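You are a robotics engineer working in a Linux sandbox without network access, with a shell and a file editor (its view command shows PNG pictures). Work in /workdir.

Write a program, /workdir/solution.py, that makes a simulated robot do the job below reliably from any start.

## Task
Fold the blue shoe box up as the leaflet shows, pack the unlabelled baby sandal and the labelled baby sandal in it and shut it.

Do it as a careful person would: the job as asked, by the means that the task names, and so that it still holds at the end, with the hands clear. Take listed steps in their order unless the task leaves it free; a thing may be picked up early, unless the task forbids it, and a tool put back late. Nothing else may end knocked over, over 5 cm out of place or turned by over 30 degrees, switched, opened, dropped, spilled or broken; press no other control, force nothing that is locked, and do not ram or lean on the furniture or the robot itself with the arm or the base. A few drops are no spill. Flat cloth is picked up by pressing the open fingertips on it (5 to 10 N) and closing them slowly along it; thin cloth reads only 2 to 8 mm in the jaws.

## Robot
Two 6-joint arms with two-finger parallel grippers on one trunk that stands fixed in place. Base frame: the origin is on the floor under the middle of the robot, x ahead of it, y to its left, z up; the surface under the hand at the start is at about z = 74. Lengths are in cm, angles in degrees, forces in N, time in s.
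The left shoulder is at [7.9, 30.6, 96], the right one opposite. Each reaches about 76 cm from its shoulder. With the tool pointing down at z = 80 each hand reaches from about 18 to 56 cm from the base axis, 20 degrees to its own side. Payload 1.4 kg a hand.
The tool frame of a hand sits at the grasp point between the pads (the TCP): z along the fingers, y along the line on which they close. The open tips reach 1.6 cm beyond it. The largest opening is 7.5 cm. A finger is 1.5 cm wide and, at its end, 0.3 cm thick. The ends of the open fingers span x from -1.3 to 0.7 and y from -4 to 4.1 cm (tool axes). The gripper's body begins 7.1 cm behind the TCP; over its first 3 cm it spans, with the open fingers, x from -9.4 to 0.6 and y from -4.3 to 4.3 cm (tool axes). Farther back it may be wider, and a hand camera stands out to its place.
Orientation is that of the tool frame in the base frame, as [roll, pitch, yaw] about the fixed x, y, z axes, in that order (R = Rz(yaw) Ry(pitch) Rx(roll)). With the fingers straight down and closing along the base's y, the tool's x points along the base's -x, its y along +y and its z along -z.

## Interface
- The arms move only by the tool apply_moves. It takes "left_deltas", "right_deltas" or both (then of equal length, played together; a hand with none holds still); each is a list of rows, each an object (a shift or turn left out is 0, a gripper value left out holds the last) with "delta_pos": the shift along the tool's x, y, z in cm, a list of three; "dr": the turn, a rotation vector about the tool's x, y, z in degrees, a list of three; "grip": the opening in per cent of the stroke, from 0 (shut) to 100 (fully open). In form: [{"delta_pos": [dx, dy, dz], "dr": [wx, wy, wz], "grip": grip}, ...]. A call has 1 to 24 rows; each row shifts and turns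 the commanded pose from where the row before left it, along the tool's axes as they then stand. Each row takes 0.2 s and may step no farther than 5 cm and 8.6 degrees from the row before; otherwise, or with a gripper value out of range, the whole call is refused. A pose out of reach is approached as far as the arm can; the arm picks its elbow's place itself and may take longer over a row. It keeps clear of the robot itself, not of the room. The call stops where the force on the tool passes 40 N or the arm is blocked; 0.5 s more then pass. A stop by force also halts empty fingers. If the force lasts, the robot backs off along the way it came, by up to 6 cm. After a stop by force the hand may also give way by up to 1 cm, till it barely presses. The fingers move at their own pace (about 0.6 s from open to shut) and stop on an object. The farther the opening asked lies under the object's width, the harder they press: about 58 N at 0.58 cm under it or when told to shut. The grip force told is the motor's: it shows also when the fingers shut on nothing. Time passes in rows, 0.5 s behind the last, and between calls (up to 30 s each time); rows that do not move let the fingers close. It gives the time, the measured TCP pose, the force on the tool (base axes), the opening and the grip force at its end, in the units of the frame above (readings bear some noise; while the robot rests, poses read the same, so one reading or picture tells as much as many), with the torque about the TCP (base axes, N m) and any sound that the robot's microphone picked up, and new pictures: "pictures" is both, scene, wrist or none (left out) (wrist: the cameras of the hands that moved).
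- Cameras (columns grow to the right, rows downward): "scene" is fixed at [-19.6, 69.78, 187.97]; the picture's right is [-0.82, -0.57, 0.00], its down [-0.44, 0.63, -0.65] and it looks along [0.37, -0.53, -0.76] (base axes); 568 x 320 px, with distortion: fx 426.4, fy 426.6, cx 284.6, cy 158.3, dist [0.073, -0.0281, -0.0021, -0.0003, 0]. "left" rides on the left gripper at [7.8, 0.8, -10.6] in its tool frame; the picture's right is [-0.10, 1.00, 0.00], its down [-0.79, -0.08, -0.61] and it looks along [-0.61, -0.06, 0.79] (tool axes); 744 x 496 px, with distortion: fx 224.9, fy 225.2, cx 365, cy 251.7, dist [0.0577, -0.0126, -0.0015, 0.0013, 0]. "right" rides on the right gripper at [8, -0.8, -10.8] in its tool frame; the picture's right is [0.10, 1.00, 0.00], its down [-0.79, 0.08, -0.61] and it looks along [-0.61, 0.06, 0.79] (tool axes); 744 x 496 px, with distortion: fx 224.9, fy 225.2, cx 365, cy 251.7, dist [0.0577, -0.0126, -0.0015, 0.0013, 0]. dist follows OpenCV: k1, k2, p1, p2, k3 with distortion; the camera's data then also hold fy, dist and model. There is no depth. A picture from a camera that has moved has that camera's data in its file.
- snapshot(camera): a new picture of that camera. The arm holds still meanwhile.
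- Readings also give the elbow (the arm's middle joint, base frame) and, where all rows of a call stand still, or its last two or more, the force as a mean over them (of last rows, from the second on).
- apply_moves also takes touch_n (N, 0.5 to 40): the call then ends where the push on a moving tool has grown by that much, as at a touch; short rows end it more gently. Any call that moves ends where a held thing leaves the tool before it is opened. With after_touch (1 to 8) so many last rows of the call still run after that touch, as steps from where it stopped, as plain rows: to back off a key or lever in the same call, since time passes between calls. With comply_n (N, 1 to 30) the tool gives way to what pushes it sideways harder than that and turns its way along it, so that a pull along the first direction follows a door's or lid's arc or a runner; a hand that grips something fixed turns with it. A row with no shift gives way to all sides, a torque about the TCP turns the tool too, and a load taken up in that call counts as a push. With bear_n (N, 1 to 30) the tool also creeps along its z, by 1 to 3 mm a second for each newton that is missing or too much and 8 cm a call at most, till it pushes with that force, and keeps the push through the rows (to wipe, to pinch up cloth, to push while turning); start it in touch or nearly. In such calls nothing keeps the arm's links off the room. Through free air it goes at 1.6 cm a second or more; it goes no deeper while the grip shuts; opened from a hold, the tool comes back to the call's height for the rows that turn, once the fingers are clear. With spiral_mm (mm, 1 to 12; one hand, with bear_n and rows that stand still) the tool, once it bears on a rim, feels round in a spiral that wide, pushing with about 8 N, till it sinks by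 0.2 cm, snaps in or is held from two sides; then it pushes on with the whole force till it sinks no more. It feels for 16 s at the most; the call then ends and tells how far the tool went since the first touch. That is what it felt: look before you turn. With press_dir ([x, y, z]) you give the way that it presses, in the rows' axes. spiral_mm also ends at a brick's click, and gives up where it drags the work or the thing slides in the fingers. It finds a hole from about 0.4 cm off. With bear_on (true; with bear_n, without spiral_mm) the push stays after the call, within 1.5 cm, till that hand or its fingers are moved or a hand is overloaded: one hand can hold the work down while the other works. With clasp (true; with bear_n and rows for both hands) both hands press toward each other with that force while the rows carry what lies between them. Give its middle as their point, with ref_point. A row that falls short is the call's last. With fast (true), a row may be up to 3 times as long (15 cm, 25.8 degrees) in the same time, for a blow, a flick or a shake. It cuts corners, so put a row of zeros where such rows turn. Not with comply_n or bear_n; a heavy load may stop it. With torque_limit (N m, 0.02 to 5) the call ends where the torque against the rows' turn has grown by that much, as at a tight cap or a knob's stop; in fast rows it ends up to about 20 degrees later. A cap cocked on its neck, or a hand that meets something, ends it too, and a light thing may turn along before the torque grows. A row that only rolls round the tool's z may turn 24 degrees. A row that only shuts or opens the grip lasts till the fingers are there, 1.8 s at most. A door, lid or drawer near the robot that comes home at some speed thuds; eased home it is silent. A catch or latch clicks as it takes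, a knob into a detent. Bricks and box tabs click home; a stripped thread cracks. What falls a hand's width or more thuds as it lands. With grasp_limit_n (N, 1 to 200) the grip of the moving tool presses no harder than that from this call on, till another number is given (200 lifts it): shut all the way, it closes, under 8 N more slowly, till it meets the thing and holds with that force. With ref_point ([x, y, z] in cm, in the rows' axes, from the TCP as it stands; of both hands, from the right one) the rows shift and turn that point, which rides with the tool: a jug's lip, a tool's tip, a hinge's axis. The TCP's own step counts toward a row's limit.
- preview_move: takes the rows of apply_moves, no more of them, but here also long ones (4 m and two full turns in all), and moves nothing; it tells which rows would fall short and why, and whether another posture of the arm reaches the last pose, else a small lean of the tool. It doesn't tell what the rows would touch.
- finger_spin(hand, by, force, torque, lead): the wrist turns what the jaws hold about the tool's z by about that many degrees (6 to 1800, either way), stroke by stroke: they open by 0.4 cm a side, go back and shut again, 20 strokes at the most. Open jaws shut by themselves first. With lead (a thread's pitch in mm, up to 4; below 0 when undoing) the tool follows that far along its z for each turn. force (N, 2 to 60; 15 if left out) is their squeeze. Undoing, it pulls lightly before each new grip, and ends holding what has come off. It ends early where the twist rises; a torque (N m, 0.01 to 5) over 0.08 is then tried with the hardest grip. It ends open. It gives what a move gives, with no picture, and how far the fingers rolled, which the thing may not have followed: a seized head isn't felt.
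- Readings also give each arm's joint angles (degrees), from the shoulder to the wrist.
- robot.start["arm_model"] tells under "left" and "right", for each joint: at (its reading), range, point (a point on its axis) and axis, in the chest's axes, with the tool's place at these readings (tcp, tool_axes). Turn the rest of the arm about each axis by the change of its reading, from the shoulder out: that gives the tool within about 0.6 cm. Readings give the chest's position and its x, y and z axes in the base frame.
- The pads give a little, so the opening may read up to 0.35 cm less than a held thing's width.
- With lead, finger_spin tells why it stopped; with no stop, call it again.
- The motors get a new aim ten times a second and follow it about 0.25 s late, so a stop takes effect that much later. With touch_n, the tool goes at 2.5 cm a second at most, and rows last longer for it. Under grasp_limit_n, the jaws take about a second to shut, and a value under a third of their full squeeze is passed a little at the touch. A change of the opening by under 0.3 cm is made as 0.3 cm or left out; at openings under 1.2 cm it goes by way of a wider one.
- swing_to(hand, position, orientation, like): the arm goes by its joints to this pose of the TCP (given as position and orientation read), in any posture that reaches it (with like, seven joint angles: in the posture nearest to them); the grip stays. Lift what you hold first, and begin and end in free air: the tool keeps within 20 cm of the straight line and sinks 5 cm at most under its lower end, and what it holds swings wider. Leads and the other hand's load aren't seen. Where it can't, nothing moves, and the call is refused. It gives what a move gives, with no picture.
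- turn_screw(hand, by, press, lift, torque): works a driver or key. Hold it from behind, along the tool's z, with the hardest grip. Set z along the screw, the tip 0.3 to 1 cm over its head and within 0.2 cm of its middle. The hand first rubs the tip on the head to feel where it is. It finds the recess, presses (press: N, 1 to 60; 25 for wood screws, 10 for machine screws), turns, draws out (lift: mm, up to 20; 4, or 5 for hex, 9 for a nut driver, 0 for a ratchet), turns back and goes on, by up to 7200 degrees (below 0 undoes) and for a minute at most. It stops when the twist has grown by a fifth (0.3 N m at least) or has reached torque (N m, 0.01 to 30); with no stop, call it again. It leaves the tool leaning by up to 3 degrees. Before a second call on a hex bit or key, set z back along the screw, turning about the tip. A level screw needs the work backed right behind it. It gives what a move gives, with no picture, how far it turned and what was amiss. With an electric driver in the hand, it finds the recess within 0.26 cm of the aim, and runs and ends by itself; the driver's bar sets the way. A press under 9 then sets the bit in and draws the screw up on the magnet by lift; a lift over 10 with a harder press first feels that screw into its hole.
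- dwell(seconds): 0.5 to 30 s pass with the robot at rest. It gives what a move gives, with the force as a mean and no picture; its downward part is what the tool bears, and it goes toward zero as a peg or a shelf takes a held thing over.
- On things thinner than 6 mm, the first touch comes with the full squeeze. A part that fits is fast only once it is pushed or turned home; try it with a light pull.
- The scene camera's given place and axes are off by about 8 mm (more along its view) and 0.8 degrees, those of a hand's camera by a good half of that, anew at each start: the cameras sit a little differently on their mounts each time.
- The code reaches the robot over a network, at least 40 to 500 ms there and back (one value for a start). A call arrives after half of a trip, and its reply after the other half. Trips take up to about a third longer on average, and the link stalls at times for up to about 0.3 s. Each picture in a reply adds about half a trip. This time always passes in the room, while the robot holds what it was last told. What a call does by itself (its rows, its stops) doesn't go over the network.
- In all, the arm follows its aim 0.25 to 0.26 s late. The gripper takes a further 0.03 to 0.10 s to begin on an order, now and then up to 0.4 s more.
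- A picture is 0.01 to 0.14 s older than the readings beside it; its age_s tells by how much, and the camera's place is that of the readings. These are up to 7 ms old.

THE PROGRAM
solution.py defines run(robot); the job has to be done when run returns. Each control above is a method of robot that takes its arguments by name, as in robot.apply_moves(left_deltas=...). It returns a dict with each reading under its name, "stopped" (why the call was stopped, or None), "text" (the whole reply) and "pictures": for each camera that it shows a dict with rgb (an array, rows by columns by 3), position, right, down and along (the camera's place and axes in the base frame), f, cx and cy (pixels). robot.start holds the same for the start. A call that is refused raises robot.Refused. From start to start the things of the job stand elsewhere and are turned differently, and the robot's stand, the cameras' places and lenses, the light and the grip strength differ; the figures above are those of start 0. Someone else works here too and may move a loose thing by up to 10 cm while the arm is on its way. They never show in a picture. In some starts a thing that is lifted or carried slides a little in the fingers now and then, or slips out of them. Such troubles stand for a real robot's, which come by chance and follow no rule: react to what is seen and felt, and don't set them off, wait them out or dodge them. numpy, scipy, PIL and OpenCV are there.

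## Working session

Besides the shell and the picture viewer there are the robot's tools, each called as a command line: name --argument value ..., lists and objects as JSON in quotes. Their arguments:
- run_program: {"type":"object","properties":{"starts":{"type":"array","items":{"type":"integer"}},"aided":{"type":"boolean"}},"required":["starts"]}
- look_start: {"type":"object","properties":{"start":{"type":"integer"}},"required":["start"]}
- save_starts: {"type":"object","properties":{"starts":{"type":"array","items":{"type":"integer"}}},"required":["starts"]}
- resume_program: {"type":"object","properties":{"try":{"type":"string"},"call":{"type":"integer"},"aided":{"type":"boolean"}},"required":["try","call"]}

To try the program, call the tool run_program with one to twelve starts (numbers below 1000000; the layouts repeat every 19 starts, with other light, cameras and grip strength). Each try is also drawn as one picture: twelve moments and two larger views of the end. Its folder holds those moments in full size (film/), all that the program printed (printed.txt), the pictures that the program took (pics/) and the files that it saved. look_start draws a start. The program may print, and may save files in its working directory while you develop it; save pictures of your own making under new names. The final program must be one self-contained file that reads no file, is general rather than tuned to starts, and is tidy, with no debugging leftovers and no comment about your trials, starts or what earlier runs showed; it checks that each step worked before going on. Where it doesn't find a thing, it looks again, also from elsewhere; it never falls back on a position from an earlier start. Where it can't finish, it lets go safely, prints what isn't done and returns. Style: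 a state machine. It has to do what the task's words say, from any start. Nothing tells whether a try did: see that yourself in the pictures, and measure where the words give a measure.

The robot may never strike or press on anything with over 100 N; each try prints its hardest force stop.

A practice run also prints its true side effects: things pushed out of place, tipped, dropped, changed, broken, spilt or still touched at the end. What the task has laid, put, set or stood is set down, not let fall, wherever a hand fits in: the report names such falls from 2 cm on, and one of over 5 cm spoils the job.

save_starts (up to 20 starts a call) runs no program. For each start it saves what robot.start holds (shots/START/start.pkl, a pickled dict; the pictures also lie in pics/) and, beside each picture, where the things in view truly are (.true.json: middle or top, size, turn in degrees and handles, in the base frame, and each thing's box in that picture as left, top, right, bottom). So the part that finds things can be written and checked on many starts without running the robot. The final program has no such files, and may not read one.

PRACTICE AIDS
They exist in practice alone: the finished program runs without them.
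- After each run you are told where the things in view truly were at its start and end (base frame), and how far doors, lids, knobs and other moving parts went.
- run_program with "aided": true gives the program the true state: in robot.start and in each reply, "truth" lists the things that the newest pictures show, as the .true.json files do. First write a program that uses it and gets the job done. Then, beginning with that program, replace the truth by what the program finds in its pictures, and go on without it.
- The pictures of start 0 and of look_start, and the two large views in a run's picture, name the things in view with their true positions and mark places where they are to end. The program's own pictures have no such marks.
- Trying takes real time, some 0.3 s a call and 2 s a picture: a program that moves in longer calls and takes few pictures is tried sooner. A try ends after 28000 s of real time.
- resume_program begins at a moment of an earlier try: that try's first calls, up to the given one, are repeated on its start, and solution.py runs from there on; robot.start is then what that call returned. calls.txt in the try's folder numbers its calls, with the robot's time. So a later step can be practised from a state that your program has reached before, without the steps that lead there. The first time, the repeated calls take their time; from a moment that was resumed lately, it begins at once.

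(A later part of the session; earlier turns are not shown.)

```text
truly, at the start (base frame, cm): blue shoe box middle [48.8, -15.1, 74.1], turned 36.0 degrees; unlabelled baby sandal middle [62.0, 20.9, 76.6], turned -118.0 degrees; blue shoe box inside top [48.7, -14.9, 74.2], turned 36.0 degrees; labelled baby sandal middle [53.5, -50.7, 76.6], turned -49.0 degrees; folded child t-shirt middle [50.1, 50.8, 79.1], turned -90.0 degrees; blue shoe box left side middle [39.1, -22.1, 74.1], turned to -0.0 degrees (shut 90.0, open 0.0); folded child t-shirt middle [50.3, 51.5, 77.1], turned -89.0 degrees; blue shoe box left front ear middle [46.0, -31.5, 74.1], turned to -0.0 degrees (shut 90.0, open 0.0); folded child t-shirt middle [49.1, 50.9, 75.0], turned -91.0 degrees; blue shoe box left back ear middle [32.3, -12.6, 74.1], turned to 0.0 degrees (shut 90.0, open 0.0); blue shoe box front wall middle [56.1, -25.1, 74.1], turned to -0.0 degrees (shut 90.0, open 0.0); blue shoe box wall top middle [58.2, -28.0, 74.1], turned to -0.0 degrees (shut 90.0, open 0.0); blue shoe box back wall middle [41.5, -5.0, 74.1], turned to -0.0 degrees (shut 90.0, open 0.0); blue shoe box inner wall middle [60.3, -30.9, 74.1], turned to -0.0 degrees (shut 90.0, open 0.0); blue shoe box left lid wing middle [25.5, -1.4, 74.1], turned to -0.0 degrees (shut 90.0, open 0.0); blue shoe box right side middle [58.5, -8.0, 74.1], turned to -0.0 degrees (shut 90.0, open 0.0)
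truly, at the end (base frame, cm): blue shoe box wall top middle [34.5, -16.7, 80.8], turned to 88.1 degrees (shut 90.0, open 0.0); folded child t-shirt middle [50.1, 50.8, 79.1], turned -90.0 degrees; blue shoe box front wall middle [34.3, -16.9, 77.5], turned to 89.6 degrees (shut 90.0, open 0.0); blue shoe box inner wall middle [34.6, -16.4, 77.5], turned to 91.3 degrees (shut 90.0, open 0.0); folded child t-shirt middle [50.3, 51.5, 77.1], turned -89.0 degrees; folded child t-shirt middle [49.1, 50.9, 75.0], turned -91.0 degrees; blue shoe box lid middle [38.6, -8.3, 80.5], turned to 93.1 degrees (shut 90.0, open 0.0); blue shoe box right side middle [46.1, -12.6, 77.5], turned to 89.5 degrees (shut 90.0, open 0.0); blue shoe box right lid wing middle [45.9, -12.3, 77.9], turned to 88.5 degrees (shut 90.0, open 0.0); blue shoe box left lid wing middle [31.0, -4.9, 77.9], turned to 88.5 degrees (shut 90.0, open 0.0); blue shoe box left side middle [30.6, -5.0, 77.5], turned to 89.5 degrees (shut 90.0, open 0.0); blue shoe box back wall middle [42.4, -0.6, 77.5], turned to 88.8 degrees (shut 90.0, open 0.0)
truly, parts that move: blue shoe box left side turns from 90 (shut) to 0 (open) degrees: -0 at the start, -4.2 to 139.5 on the way, 89.5 at the end; blue shoe box left front ear turns from 90 (shut) to 0 (open) degrees: -0 at the start, -6.5 to 146.6 on the way, 89.6 at the end; blue shoe box left back ear turns from 90 (shut) to 0 (open) degrees: 0 at the start, -6.5 to 147.4 on the way, 90.4 at the end; blue shoe box front wall turns from 90 (shut) to 0 (open) degrees: -0 at the start, -1.2 to 92.1 on the way, 89.6 at the end; blue shoe box wall top turns from 90 (shut) to 0 (open) degrees: -0 at the start, -0 to 91.3 on the way, 88.1 at the end; blue shoe box back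 wall turns from 90 (shut) to 0 (open) degrees: -0 at the start, -4.1 to 90.4 on the way, 88.8 at the end; blue shoe box inner wall turns from 90 (shut) to 0 (open) degrees: -0 at the start, -0.1 to 124.1 on the way, 91.3 at the end; blue shoe box left lid wing turns from 90 (shut) to 0 (open) degrees: -0 at the start, -0 to 146 on the way, 88.5 at the end
The sandals are packed and the box is shut.

start 428: the program ran to its end; ended at 889 s after 372 calls; force stops 0; side effects: none; picture: runs/105_start428/film.png
truly, at the start (base frame, cm): blue shoe box middle [46.6, -10.0, 74.1], turned 32.0 degrees; unlabelled baby sandal middle [62.8, 34.7, 76.6], turned 61.0 degrees; blue shoe box inside top [46.5, -9.8, 74.2], turned 32.0 degrees; labelled baby sandal middle [39.8, -48.7, 76.6], turned 89.0 degrees; tape dispenser middle [3.0, -73.0, 99.6], turned -160.0 degrees; folded child t-shirt middle [45.1, 60.8, 79.1], turned -90.0 degrees; folded child t-shirt middle [45.3, 61.5, 77.1], turned -89.0 degrees; blue shoe box lid flap middle [27.6, 20.4, 74.1], turned to 0.0 degrees (shut 90.0, open 0.0); folded child t-shirt middle [44.1, 60.9, 75.0], turned -91.0 degrees; blue shoe box right lid wing middle [42.6, 16.8, 74.1], turned to 0.0 degrees (shut 90.0, open 0.0); blue shoe box left front ear middle [42.7, -26.2, 74.1], turned to -0.0 degrees (shut 90.0, open 0.0); blue shoe box lid middle [33.7, 10.7, 74.1], turned to -0.0 degrees (shut 90.0, open 0.0); marker pen middle [-15.0, -65.0, 96.9], turned -70.0 degrees; top drawer cabinet drawer middle [-15.0, -65.1, 87.2], slid to 0.0 (shut 0.0, open 37.5); blue shoe box left lid wing middle [24.3, 5.3, 74.1], turned to -0.0 degrees (shut 90.0, open 0.0)
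truly, at the end (base frame, cm): blue shoe box wall top middle [34.6, -16.8, 80.8], turned to 87.7 degrees (shut 90.0, open 0.0); blue shoe box front wall middle [34.5, -17.0, 77.5], turned to 89.6 degrees (shut 90.0, open 0.0); blue shoe box inner wall middle [34.8, -16.5, 77.5], turned to 91.7 degrees (shut 90.0, open 0.0); folded child t-shirt middle [45.1, 60.8, 79.1], turned -90.0 degrees; folded child t-shirt middle [45.3, 61.5, 77.1], turned -89.0 degrees; folded child t-shirt middle [44.1, 60.9, 75.0], turned -91.0 degrees; blue shoe box lid middle [38.8, -8.5, 80.5], turned to 92.7 degrees (shut 90.0, open 0.0); blue shoe box right lid wing middle [46.1, -12.5, 77.8], turned to 88.5 degrees (shut 90.0, open 0.0); blue shoe box right side middle [46.3, -12.8, 77.5], turned to 89.5 degrees (shut 90.0, open 0.0); blue shoe box left lid wing middle [31.3, -5.0, 77.8], turned to 88.5 degrees (shut 90.0, open 0.0); blue shoe box left side middle [30.9, -5.0, 77.5], turned to 89.5 degrees (shut 90.0, open 0.0); blue shoe box back wall middle [42.7, -0.8, 77.5], turned to 89.4 degrees (shut 90.0, open 0.0); tape dispenser middle [3.0, -73.0, 99.6], turned -160.0 degrees
truly, parts that move: blue shoe box lid flap turns from 90 (shut) to 0 (open) degrees: 0 at the start, -5 to 120.5 on the way, 87.4 at the end; blue shoe box right lid wing turns from 90 (shut) to 0 (open) degrees: 0 at the start, 0 to 146.1 on the way, 88.5 at the end; blue shoe box left front ear turns from 90 (shut) to 0 (open) degrees: -0 at the start, -21.9 to 146.5 on the way, 89.6 at the end; blue shoe box lid turns from 90 (shut) to 0 (open) degrees: -0 at the start, -1.9 to 92.7 on the way, 92.7 at the end; top drawer cabinet drawer slides from 0 (shut) to 375 (open) mm: 0 at the start, 0 to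 0 on the way, 0 at the end; blue shoe box left lid wing turns from 90 (shut) to 0 (open) degrees: -0 at the start, -0 to 145.9 on the way, 88.5 at the end; blue shoe box right back ear turns from 90 (shut) to 0 (open) degrees: 0 at the start, -25.1 to 145.1 on the way, 89.9 at the end; blue shoe box left side turns from 90 (shut) to 0 (open) degrees: -0 at the start, -0 to 145.7 on the way, 89.5 at the end
The sandals are packed and the box is shut.

start 431: the program ran to its end; ended at 898 s after 395 calls; force stops 0; side effects: none; picture: runs/105_start431/film.png
truly, at the start (base frame, cm): blue shoe box middle [36.5, -8.3, 74.1], turned -9.0 degrees; unlabelled baby sandal middle [31.1, 33.9, 76.6], turned 117.0 degrees; blue shoe box inside top [36.5, -8.1, 74.2], turned -9.0 degrees; labelled baby sandal middle [47.8, -47.5, 76.6], turned -140.0 degrees; folded child t-shirt middle [35.1, 55.8, 79.1], turned -90.0 degrees; folded child t-shirt middle [35.3, 56.5, 77.1], turned -89.0 degrees; folded child t-shirt middle [34.1, 55.9, 75.0], turned -91.0 degrees; blue shoe box lid flap middle [42.1, 27.2, 74.1], turned to 0.0 degrees (shut 90.0, open 0.0); blue shoe box left lid wing middle [29.7, 17.9, 74.1], turned to -0.0 degrees (shut 90.0, open 0.0); blue shoe box inner wall middle [33.5, -27.6, 74.1], turned to -0.0 degrees (shut 90.0, open 0.0); blue shoe box lid middle [40.3, 15.8, 74.1], turned to -0.0 degrees (shut 90.0, open 0.0); blue shoe box wall top middle [34.0, -24.1, 74.1], turned to -0.0 degrees (shut 90.0, open 0.0); tape dispenser middle [-7.0, -78.0, 99.6], turned -160.0 degrees; blue shoe box right lid wing middle [51.1, 14.5, 74.1], turned to 0.0 degrees (shut 90.0, open 0.0); blue shoe box front wall middle [34.6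, -20.5, 74.1], turned to -0.0 degrees (shut 90.0, open 0.0); blue shoe box left front ear middle [22.9, -18.0, 74.1], turned to -0.0 degrees (shut 90.0, open 0.0)
truly, at the end (base frame, cm): folded child t-shirt middle [35.1, 55.8, 79.1], turned -90.0 degrees; folded child t-shirt middle [35.3, 56.5, 77.1], turned -89.0 degrees; folded child t-shirt middle [34.1, 55.9, 75.0], turned -91.0 degrees; blue shoe box wall top middle [34.6, -18.3, 80.8], turned to 86.2 degrees (shut 90.0, open 0.0); blue shoe box front wall middle [34.5, -18.6, 77.5], turned to 89.6 degrees (shut 90.0, open 0.0); blue shoe box inner wall middle [34.7, -18.1, 77.5], turned to 93.2 degrees (shut 90.0, open 0.0); blue shoe box lid middle [38.8, -9.9, 80.5], turned to 93.1 degrees (shut 90.0, open 0.0); blue shoe box right lid wing middle [46.0, -13.9, 77.9], turned to 88.5 degrees (shut 90.0, open 0.0); blue shoe box right side middle [46.3, -14.3, 77.5], turned to 89.5 degrees (shut 90.0, open 0.0); blue shoe box left lid wing middle [31.2, -6.5, 77.9], turned to 88.5 degrees (shut 90.0, open 0.0); blue shoe box left side middle [30.8, -6.6, 77.5], turned to 89.5 degrees (shut 90.0, open 0.0); blue shoe box back wall middle [42.6, -2.3, 77.5], turned to 88.5 degrees (shut 90.0, open 0.0)
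truly, parts that move: blue shoe box lid flap turns from 90 (shut) to 0 (open) degrees: 0 at the start, -5 to 117.4 on the way, 86.9 at the end; blue shoe box left lid wing turns from 90 (shut) to 0 (open) degrees: -0 at the start, -0 to 146.1 on the way, 88.5 at the end; blue shoe box inner wall turns from 90 (shut) to 0 (open) degrees: -0 at the start, -0 to 123.5 on the way, 93.2 at the end; blue shoe box lid turns from 90 (shut) to 0 (open) degrees: -0 at the start, -1.9 to 93.1 on the way, 93.1 at the end; blue shoe box wall top turns from 90 (shut) to 0 (open) degrees: -0 at the start, -0 to 89.4 on the way, 86.2 at the end; blue shoe box right lid wing turns from 90 (shut) to 0 (open) degrees: 0 at the start, -0.6 to 145.5 on the way, 88.5 at the end; blue shoe box front wall turns from 90 (shut) to 0 (open) degrees: -0 at the start, -0.1 to 91.2 on the way, 89.6 at the end; blue shoe box left front ear turns from 90 (shut) to 0 (open) degrees: -0 at the start, -19.4 to 146.5 on the way, 89.6 at the end
The sandals are packed and the box is shut.

start 432: the program ran to its end; ended at 991 s after 438 calls; force stops 0; side effects: none; picture: runs/105_start432/film.png
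truly, at the start (base frame, cm): blue shoe box middle [47.0, -9.7, 74.1], turned -3.0 degrees; unlabelled baby sandal middle [56.0, 34.8, 76.6], turned -123.0 degrees; blue shoe box inside top [47.0, -9.6, 74.2], turned -3.0 degrees; labelled baby sandal middle [46.8, -45.1, 76.6], turned 26.0 degrees; blue shoe box left front ear middle [34.4, -20.7, 74.1], turned to -0.0 degrees (shut 90.0, open 0.0); folded child t-shirt middle [45.1, 60.8, 79.1], turned -90.0 degrees; folded child t-shirt middle [45.3, 61.5, 77.1], turned -89.0 degrees; blue shoe box left side middle [35.0, -9.0, 74.1], turned to -0.0 degrees (shut 90.0, open 0.0); blue shoe box front wall middle [46.2, -22.1, 74.1], turned to -0.0 degrees (shut 90.0, open 0.0); blue shoe box wall top middle [46.0, -25.7, 74.1], turned to -0.0 degrees (shut 90.0, open 0.0); folded child t-shirt middle [44.1, 60.9, 75.0], turned -91.0 degrees; blue shoe box inner wall middle [45.8, -29.2, 74.1], turned to -0.0 degrees (shut 90.0, open 0.0); blue shoe box left back ear middle [35.8, 2.7, 74.1], turned to 0.0 degrees (shut 90.0, open 0.0); blue shoe box right front ear middle [58.2, -22.1, 74.1], turned to -0.0 degrees (shut 90.0, open 0.0); blue shoe box lid flap middle [49.1, 26.1, 74.1], turned to 0.0 degrees (shut 90.0, open 0.0); blue shoe box right side middle [58.9, -10.4, 74.1], turned to -0.0 degrees (shut 90.0, open 0.0)
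truly, at the end (base frame, cm): blue shoe box wall top middle [35.6, -17.7, 80.8], turned to 83.4 degrees (shut 90.0, open 0.0); blue shoe box front wall middle [35.5, -18.0, 77.5], turned to 89.6 degrees (shut 90.0, open 0.0); blue shoe box inner wall middle [35.7, -17.4, 77.6], turned to 95.9 degrees (shut 90.0, open 0.0); folded child t-shirt middle [45.1, 60.8, 79.1], turned -90.0 degrees; folded child t-shirt middle [45.3, 61.5, 77.1], turned -89.0 degrees; folded child t-shirt middle [44.1, 60.9, 75.0], turned -91.0 degrees; blue shoe box lid middle [39.9, -9.4, 80.5], turned to 92.8 degrees (shut 90.0, open 0.0); blue shoe box right lid wing middle [47.1, -13.6, 77.9], turned to 88.5 degrees (shut 90.0, open 0.0); blue shoe box right side middle [47.3, -14.0, 77.5], turned to 89.5 degrees (shut 90.0, open 0.0); blue shoe box left lid wing middle [32.4, -5.9, 77.9], turned to 88.5 degrees (shut 90.0, open 0.0); blue shoe box left side middle [32.0, -5.9, 77.5], turned to 89.5 degrees (shut 90.0, open 0.0); blue shoe box back wall middle [43.9, -1.9, 77.5], turned to 88.8 degrees (shut 90.0, open 0.0)
truly, parts that move: blue shoe box left front ear turns from 90 (shut) to 0 (open) degrees: -0 at the start, -22.1 to 143.5 on the way, 89.6 at the end; blue shoe box left side turns from 90 (shut) to 0 (open) degrees: -0 at the start, -0 to 145.7 on the way, 89.5 at the end; blue shoe box front wall turns from 90 (shut) to 0 (open) degrees: -0 at the start, -0.1 to 91.4 on the way, 89.6 at the end; blue shoe box wall top turns from 90 (shut) to 0 (open) degrees: -0 at the start, -0 to 89 on the way, 83.4 at the end; blue shoe box inner wall turns from 90 (shut) to 0 (open) degrees: -0 at the start, -0.1 to 123.4 on the way, 95.9 at the end; blue shoe box left back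 ear turns from 90 (shut) to 0 (open) degrees: 0 at the start, -22 to 147.1 on the way, 90.5 at the end; blue shoe box right front ear turns from 90 (shut) to 0 (open) degrees: -0 at the start, -29.8 to 144.8 on the way, 89.6 at the end; blue shoe box lid flap turns from 90 (shut) to 0 (open) degrees: 0 at the start, -4.9 to 115.8 on the way, 87.3 at the end
folding the far side up: the far side lies flat again
folding the wings of the lid: the jaws missed the far wing
The sandals are packed and the box is shut.

start 434: the program ran to its end; ended at 937 s after 427 calls; force stops 0; side effects: none; picture: runs/105_start434/film.png
truly, at the start (base frame, cm): blue shoe box middle [37.5, -17.9, 74.1], turned 24.0 degrees; unlabelled baby sandal middle [44.5, 24.1, 76.6], turned 19.0 degrees; blue shoe box inside top [37.4, -17.8, 74.2], turned 24.0 degrees; labelled baby sandal middle [29.3, -46.9, 76.6], turned 45.0 degrees; folded child t-shirt middle [35.1, 55.8, 79.1], turned -90.0 degrees; blue shoe box left front ear middle [31.2, -33.5, 74.1], turned to -0.0 degrees (shut 90.0, open 0.0); folded child t-shirt middle [35.3, 56.5, 77.1], turned -89.0 degrees; folded child t-shirt middle [34.1, 55.9, 75.0], turned -91.0 degrees; blue shoe box left side middle [26.5, -22.8, 74.1], turned to -0.0 degrees (shut 90.0, open 0.0); blue shoe box front wall middle [42.4, -29.3, 74.1], turned to -0.0 degrees (shut 90.0, open 0.0); blue shoe box wall top middle [43.9, -32.6, 74.1], turned to -0.0 degrees (shut 90.0, open 0.0); blue shoe box inner wall middle [45.3, -35.9, 74.1], turned to -0.0 degrees (shut 90.0, open 0.0); blue shoe box lid flap middle [23.0, 14.9, 74.1], turned to 0.0 degrees (shut 90.0, open 0.0); blue shoe box left back ear middle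 [21.8, -12.0, 74.1], turned to 0.0 degrees (shut 90.0, open 0.0); blue shoe box right front ear middle [53.1, -23.9, 74.1], turned to -0.0 degrees (shut 90.0, open 0.0); blue shoe box back wall middle [32.5, -6.6, 74.1], turned to -0.0 degrees (shut 90.0, open 0.0)
truly, at the end (base frame, cm): folded child t-shirt middle [35.1, 55.8, 79.1], turned -90.0 degrees; folded child t-shirt middle [35.3, 56.5, 77.1], turned -89.0 degrees; folded child t-shirt middle [34.1, 55.9, 75.0], turned -91.0 degrees; blue shoe box wall top middle [34.2, -17.7, 80.8], turned to 87.7 degrees (shut 90.0, open 0.0); blue shoe box front wall middle [34.0, -17.9, 77.5], turned to 89.6 degrees (shut 90.0, open 0.0); blue shoe box inner wall middle [34.3, -17.4, 77.5], turned to 91.7 degrees (shut 90.0, open 0.0); blue shoe box lid middle [38.4, -9.3, 80.5], turned to 93.6 degrees (shut 90.0, open 0.0); blue shoe box right side middle [45.9, -13.8, 77.5], turned to 89.5 degrees (shut 90.0, open 0.0); blue shoe box right lid wing middle [45.7, -13.4, 77.8], turned to 88.5 degrees (shut 90.0, open 0.0); blue shoe box left lid wing middle [30.9, -5.8, 77.8], turned to 88.5 degrees (shut 90.0, open 0.0); blue shoe box left side middle [30.5, -5.9, 77.5], turned to 89.5 degrees (shut 90.0, open 0.0); blue shoe box back wall middle [42.3, -1.7, 77.5], turned to 88.5 degrees (shut 90.0, open 0.0)
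truly, parts that move: blue shoe box left front ear turns from 90 (shut) to 0 (open) degrees: -0 at the start, -18 to 145.4 on the way, 89.6 at the end; blue shoe box left side turns from 90 (shut) to 0 (open) degrees: -0 at the start, -0 to 144.3 on the way, 89.5 at the end; blue shoe box front wall turns from 90 (shut) to 0 (open) degrees: -0 at the start, -0.3 to 92.3 on the way, 89.6 at the end; blue shoe box wall top turns from 90 (shut) to 0 (open) degrees: -0 at the start, -0 to 91.3 on the way, 87.7 at the end; blue shoe box inner wall turns from 90 (shut) to 0 (open) degrees: -0 at the start, -0 to 124.3 on the way, 91.7 at the end; blue shoe box lid flap turns from 90 (shut) to 0 (open) degrees: 0 at the start, -5.1 to 118.2 on the way, 86.4 at the end; blue shoe box left back ear turns from 90 (shut) to 0 (open) degrees: 0 at the start, -18 to 145.9 on the way, 90.1 at the end; blue shoe box right front ear turns from 90 (shut) to 0 (open) degrees: -0 at the start, -27.7 to 143.2 on the way, 89.6 at the end
The sandals are packed and the box is shut.

start 435: the program ran to its end; ended at 972 s after 397 calls; force stops 0; side effects: none; picture: runs/105_start435/film.png
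truly, at the start (base frame, cm): blue shoe box middle [35.6, -9.0, 74.1], turned -28.0 degrees; unlabelled baby sandal middle [43.7, 37.4, 76.6], turned -112.0 degrees; blue shoe box inside top [35.6, -8.9, 74.2], turned -28.0 degrees; labelled baby sandal middle [40.8, -38.0, 76.6], turned -70.0 degrees; folded child t-shirt middle [40.1, 60.8, 79.1], turned -90.0 degrees; folded child t-shirt middle [40.3, 61.5, 77.1], turned -89.0 degrees; folded child t-shirt middle [39.1, 60.9, 75.0], turned -91.0 degrees; blue shoe box front wall middle [29.8, -20.0, 74.1], turned to -0.0 degrees (shut 90.0, open 0.0); blue shoe box wall top middle [28.1, -23.2, 74.1], turned to -0.0 degrees (shut 90.0, open 0.0); blue shoe box inner wall middle [26.4, -26.4, 74.1], turned to -0.0 degrees (shut 90.0, open 0.0); blue shoe box left front ear middle [19.5, -13.9, 74.1], turned to -0.0 degrees (shut 90.0, open 0.0); blue shoe box left side middle [25.0, -3.5, 74.1], turned to -0.0 degrees (shut 90.0, open 0.0); blue shoe box right front ear middle [40.7, -25.0, 74.1], turned to -0.0 degrees (shut 90.0, open 0.0); blue shoe box right side middle [46.1, -14.6, 74.1], turned to -0.0 degrees (shut 90.0, open 0.0); blue shoe box back wall middle [41.3, 1.9, 74.1], turned to -0.0 degrees (shut 90.0, open 0.0); blue shoe box left back ear middle [30.5, 6.9, 74.1], turned to 0.0 degrees (shut 90.0, open 0.0)
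truly, at the end (base frame, cm): folded child t-shirt middle [40.1, 60.8, 79.1], turned -90.0 degrees; blue shoe box wall top middle [36.2, -16.5, 80.8], turned to 85.1 degrees (shut 90.0, open 0.0); blue shoe box front wall middle [36.0, -16.7, 77.5], turned to 89.6 degrees (shut 90.0, open 0.0); folded child t-shirt middle [40.3, 61.5, 77.1], turned -89.0 degrees; blue shoe box inner wall middle [36.3, -16.2, 77.5], turned to 94.2 degrees (shut 90.0, open 0.0); blue shoe box lid flap middle [36.5, -15.8, 77.7], turned to 87.5 degrees (shut 90.0, open 0.0); folded child t-shirt middle [39.1, 60.9, 75.0], turned -91.0 degrees; blue shoe box lid middle [40.5, -8.1, 80.7], turned to 92.4 degrees (shut 90.0, open 0.0); blue shoe box right lid wing middle [47.7, -12.2, 78.0], turned to 88.5 degrees (shut 90.0, open 0.0); blue shoe box right side middle [47.9, -12.6, 77.5], turned to 89.4 degrees (shut 90.0, open 0.0); blue shoe box left lid wing middle [32.9, -4.6, 78.0], turned to 88.5 degrees (shut 90.0, open 0.0); blue shoe box left side middle [32.5, -4.7, 77.5], turned to 89.4 degrees (shut 90.0, open 0.0); blue shoe box back wall middle [44.3, -0.5, 77.5], turned to 88.2 degrees (shut 90.0, open 0.0)
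truly, parts that move: blue shoe box front wall turns from 90 (shut) to 0 (open) degrees: -0 at the start, -1.4 to 91.8 on the way, 89.6 at the end; blue shoe box wall top turns from 90 (shut) to 0 (open) degrees: -0 at the start, -0 to 88.9 on the way, 85.1 at the end; blue shoe box inner wall turns from 90 (shut) to 0 (open) degrees: -0 at the start, -0 to 124.2 on the way, 94.2 at the end; blue shoe box left front ear turns from 90 (shut) to 0 (open) degrees: -0 at the start, -17.5 to 144.2 on the way, 89.6 at the end; blue shoe box left side turns from 90 (shut) to 0 (open) degrees: -0 at the start, -0 to 144.1 on the way, 89.4 at the end; blue shoe box right front ear turns from 90 (shut) to 0 (open) degrees: -0 at the start, -27.1 to 141.6 on the way, 89.6 at the end; blue shoe box right side turns from 90 (shut) to 0 (open) degrees: -0 at the start, -0 to 147.6 on the way, 89.4 at the end; blue shoe box back wall turns from 90 (shut) to 0 (open) degrees: -0 at the start, -0.5 to 90.4 on the way, 88.2 at the end
The sandals are packed and the box is shut.
```

```bash
cd /workdir; cmp solution.py v/final_105.py && cmp solution.py runs/105_start435/solution.py && echo same; python3 - <<'E'
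import glob,cv2,numpy as np
T=[]
for d in sorted(glob.glob('runs/105_start*')):
    P=sorted(glob.glob(d+'/pics/*.png'))
    pair=[]
    for f in (P[-4],P[-1]):
        im=cv2.resize(cv2.imread(f)[:330,100:640],(360,220),interpolation=cv2.INTER_AREA)
        im=np.clip(im*1.4,0,255).astype(np.uint8)
        cv2.putText(im,d[-3:]+' '+f.split('/')[-1][:-4],(3,14),0,0.5,(0,255,255),1); pair.append(im)
    T.append(np.hstack(pair))
cv2.imwrite('v/a.png',np.vstack([np.hstack(T[i:i+2]) for i in range(0,12,2)]))
E
```

```text
same
```

View /workdir/v/a.png

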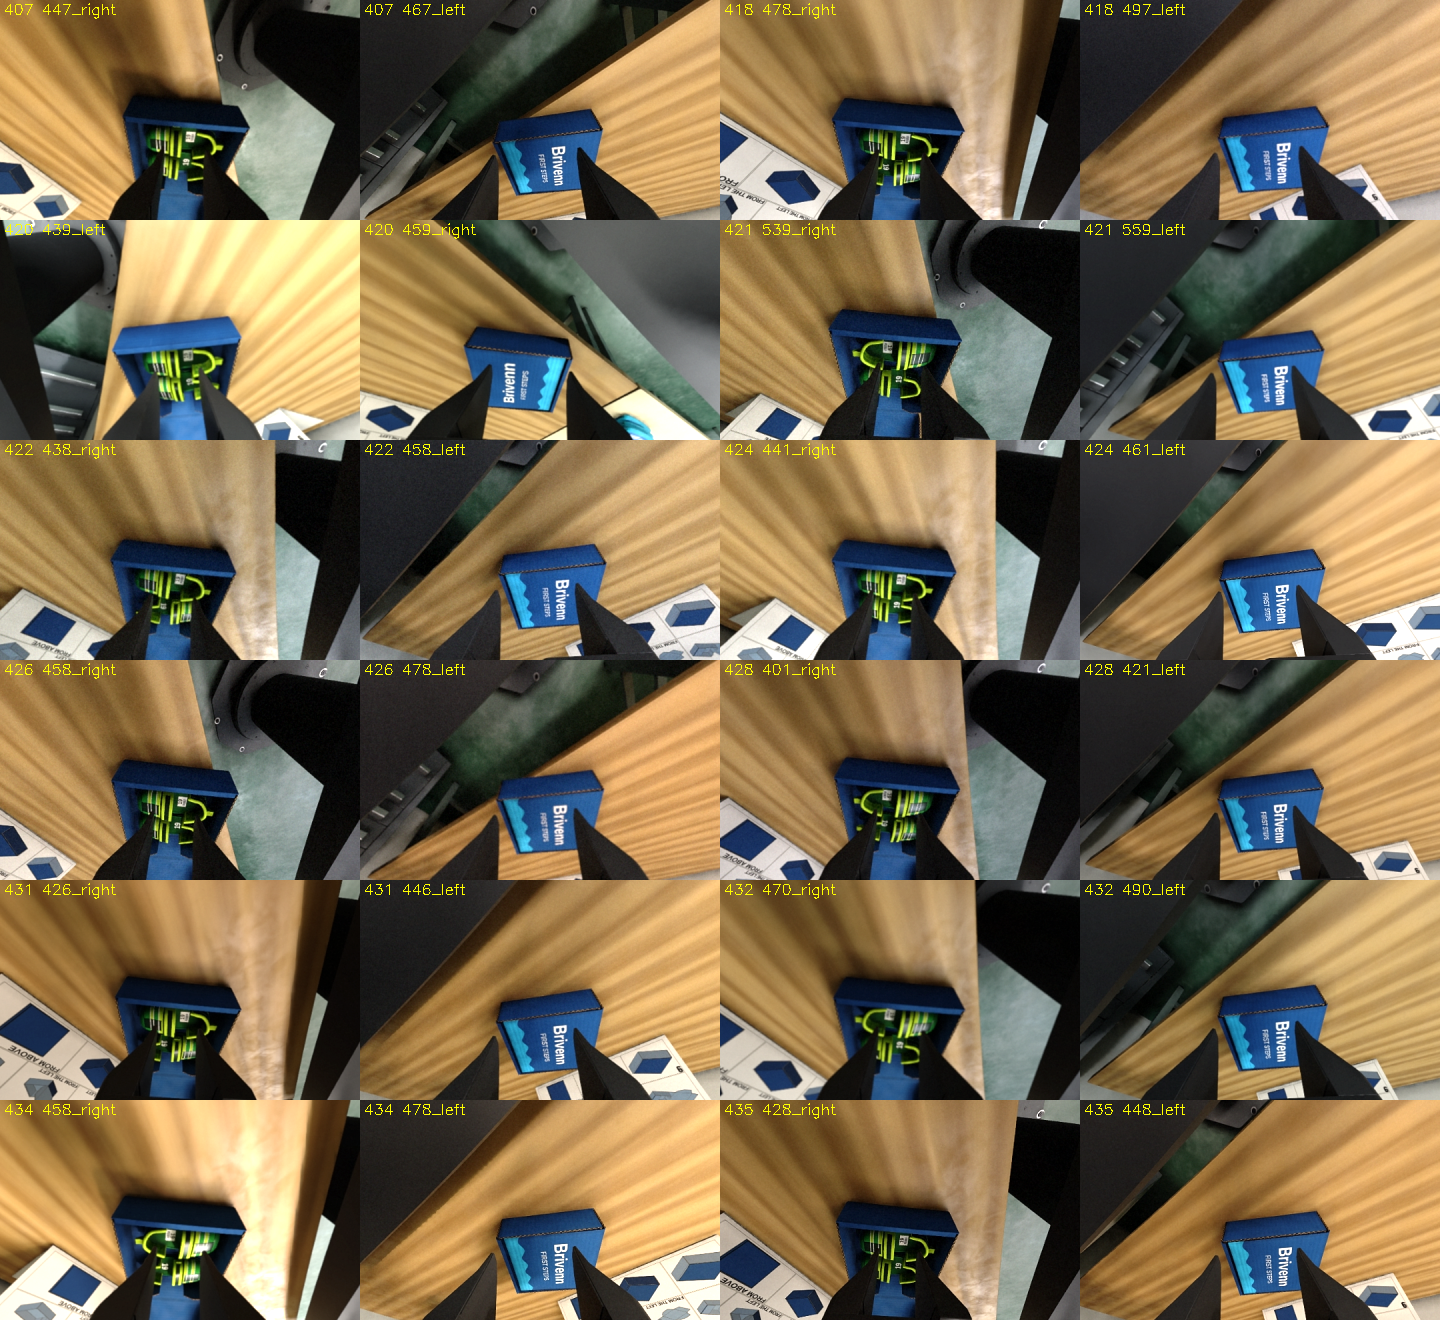

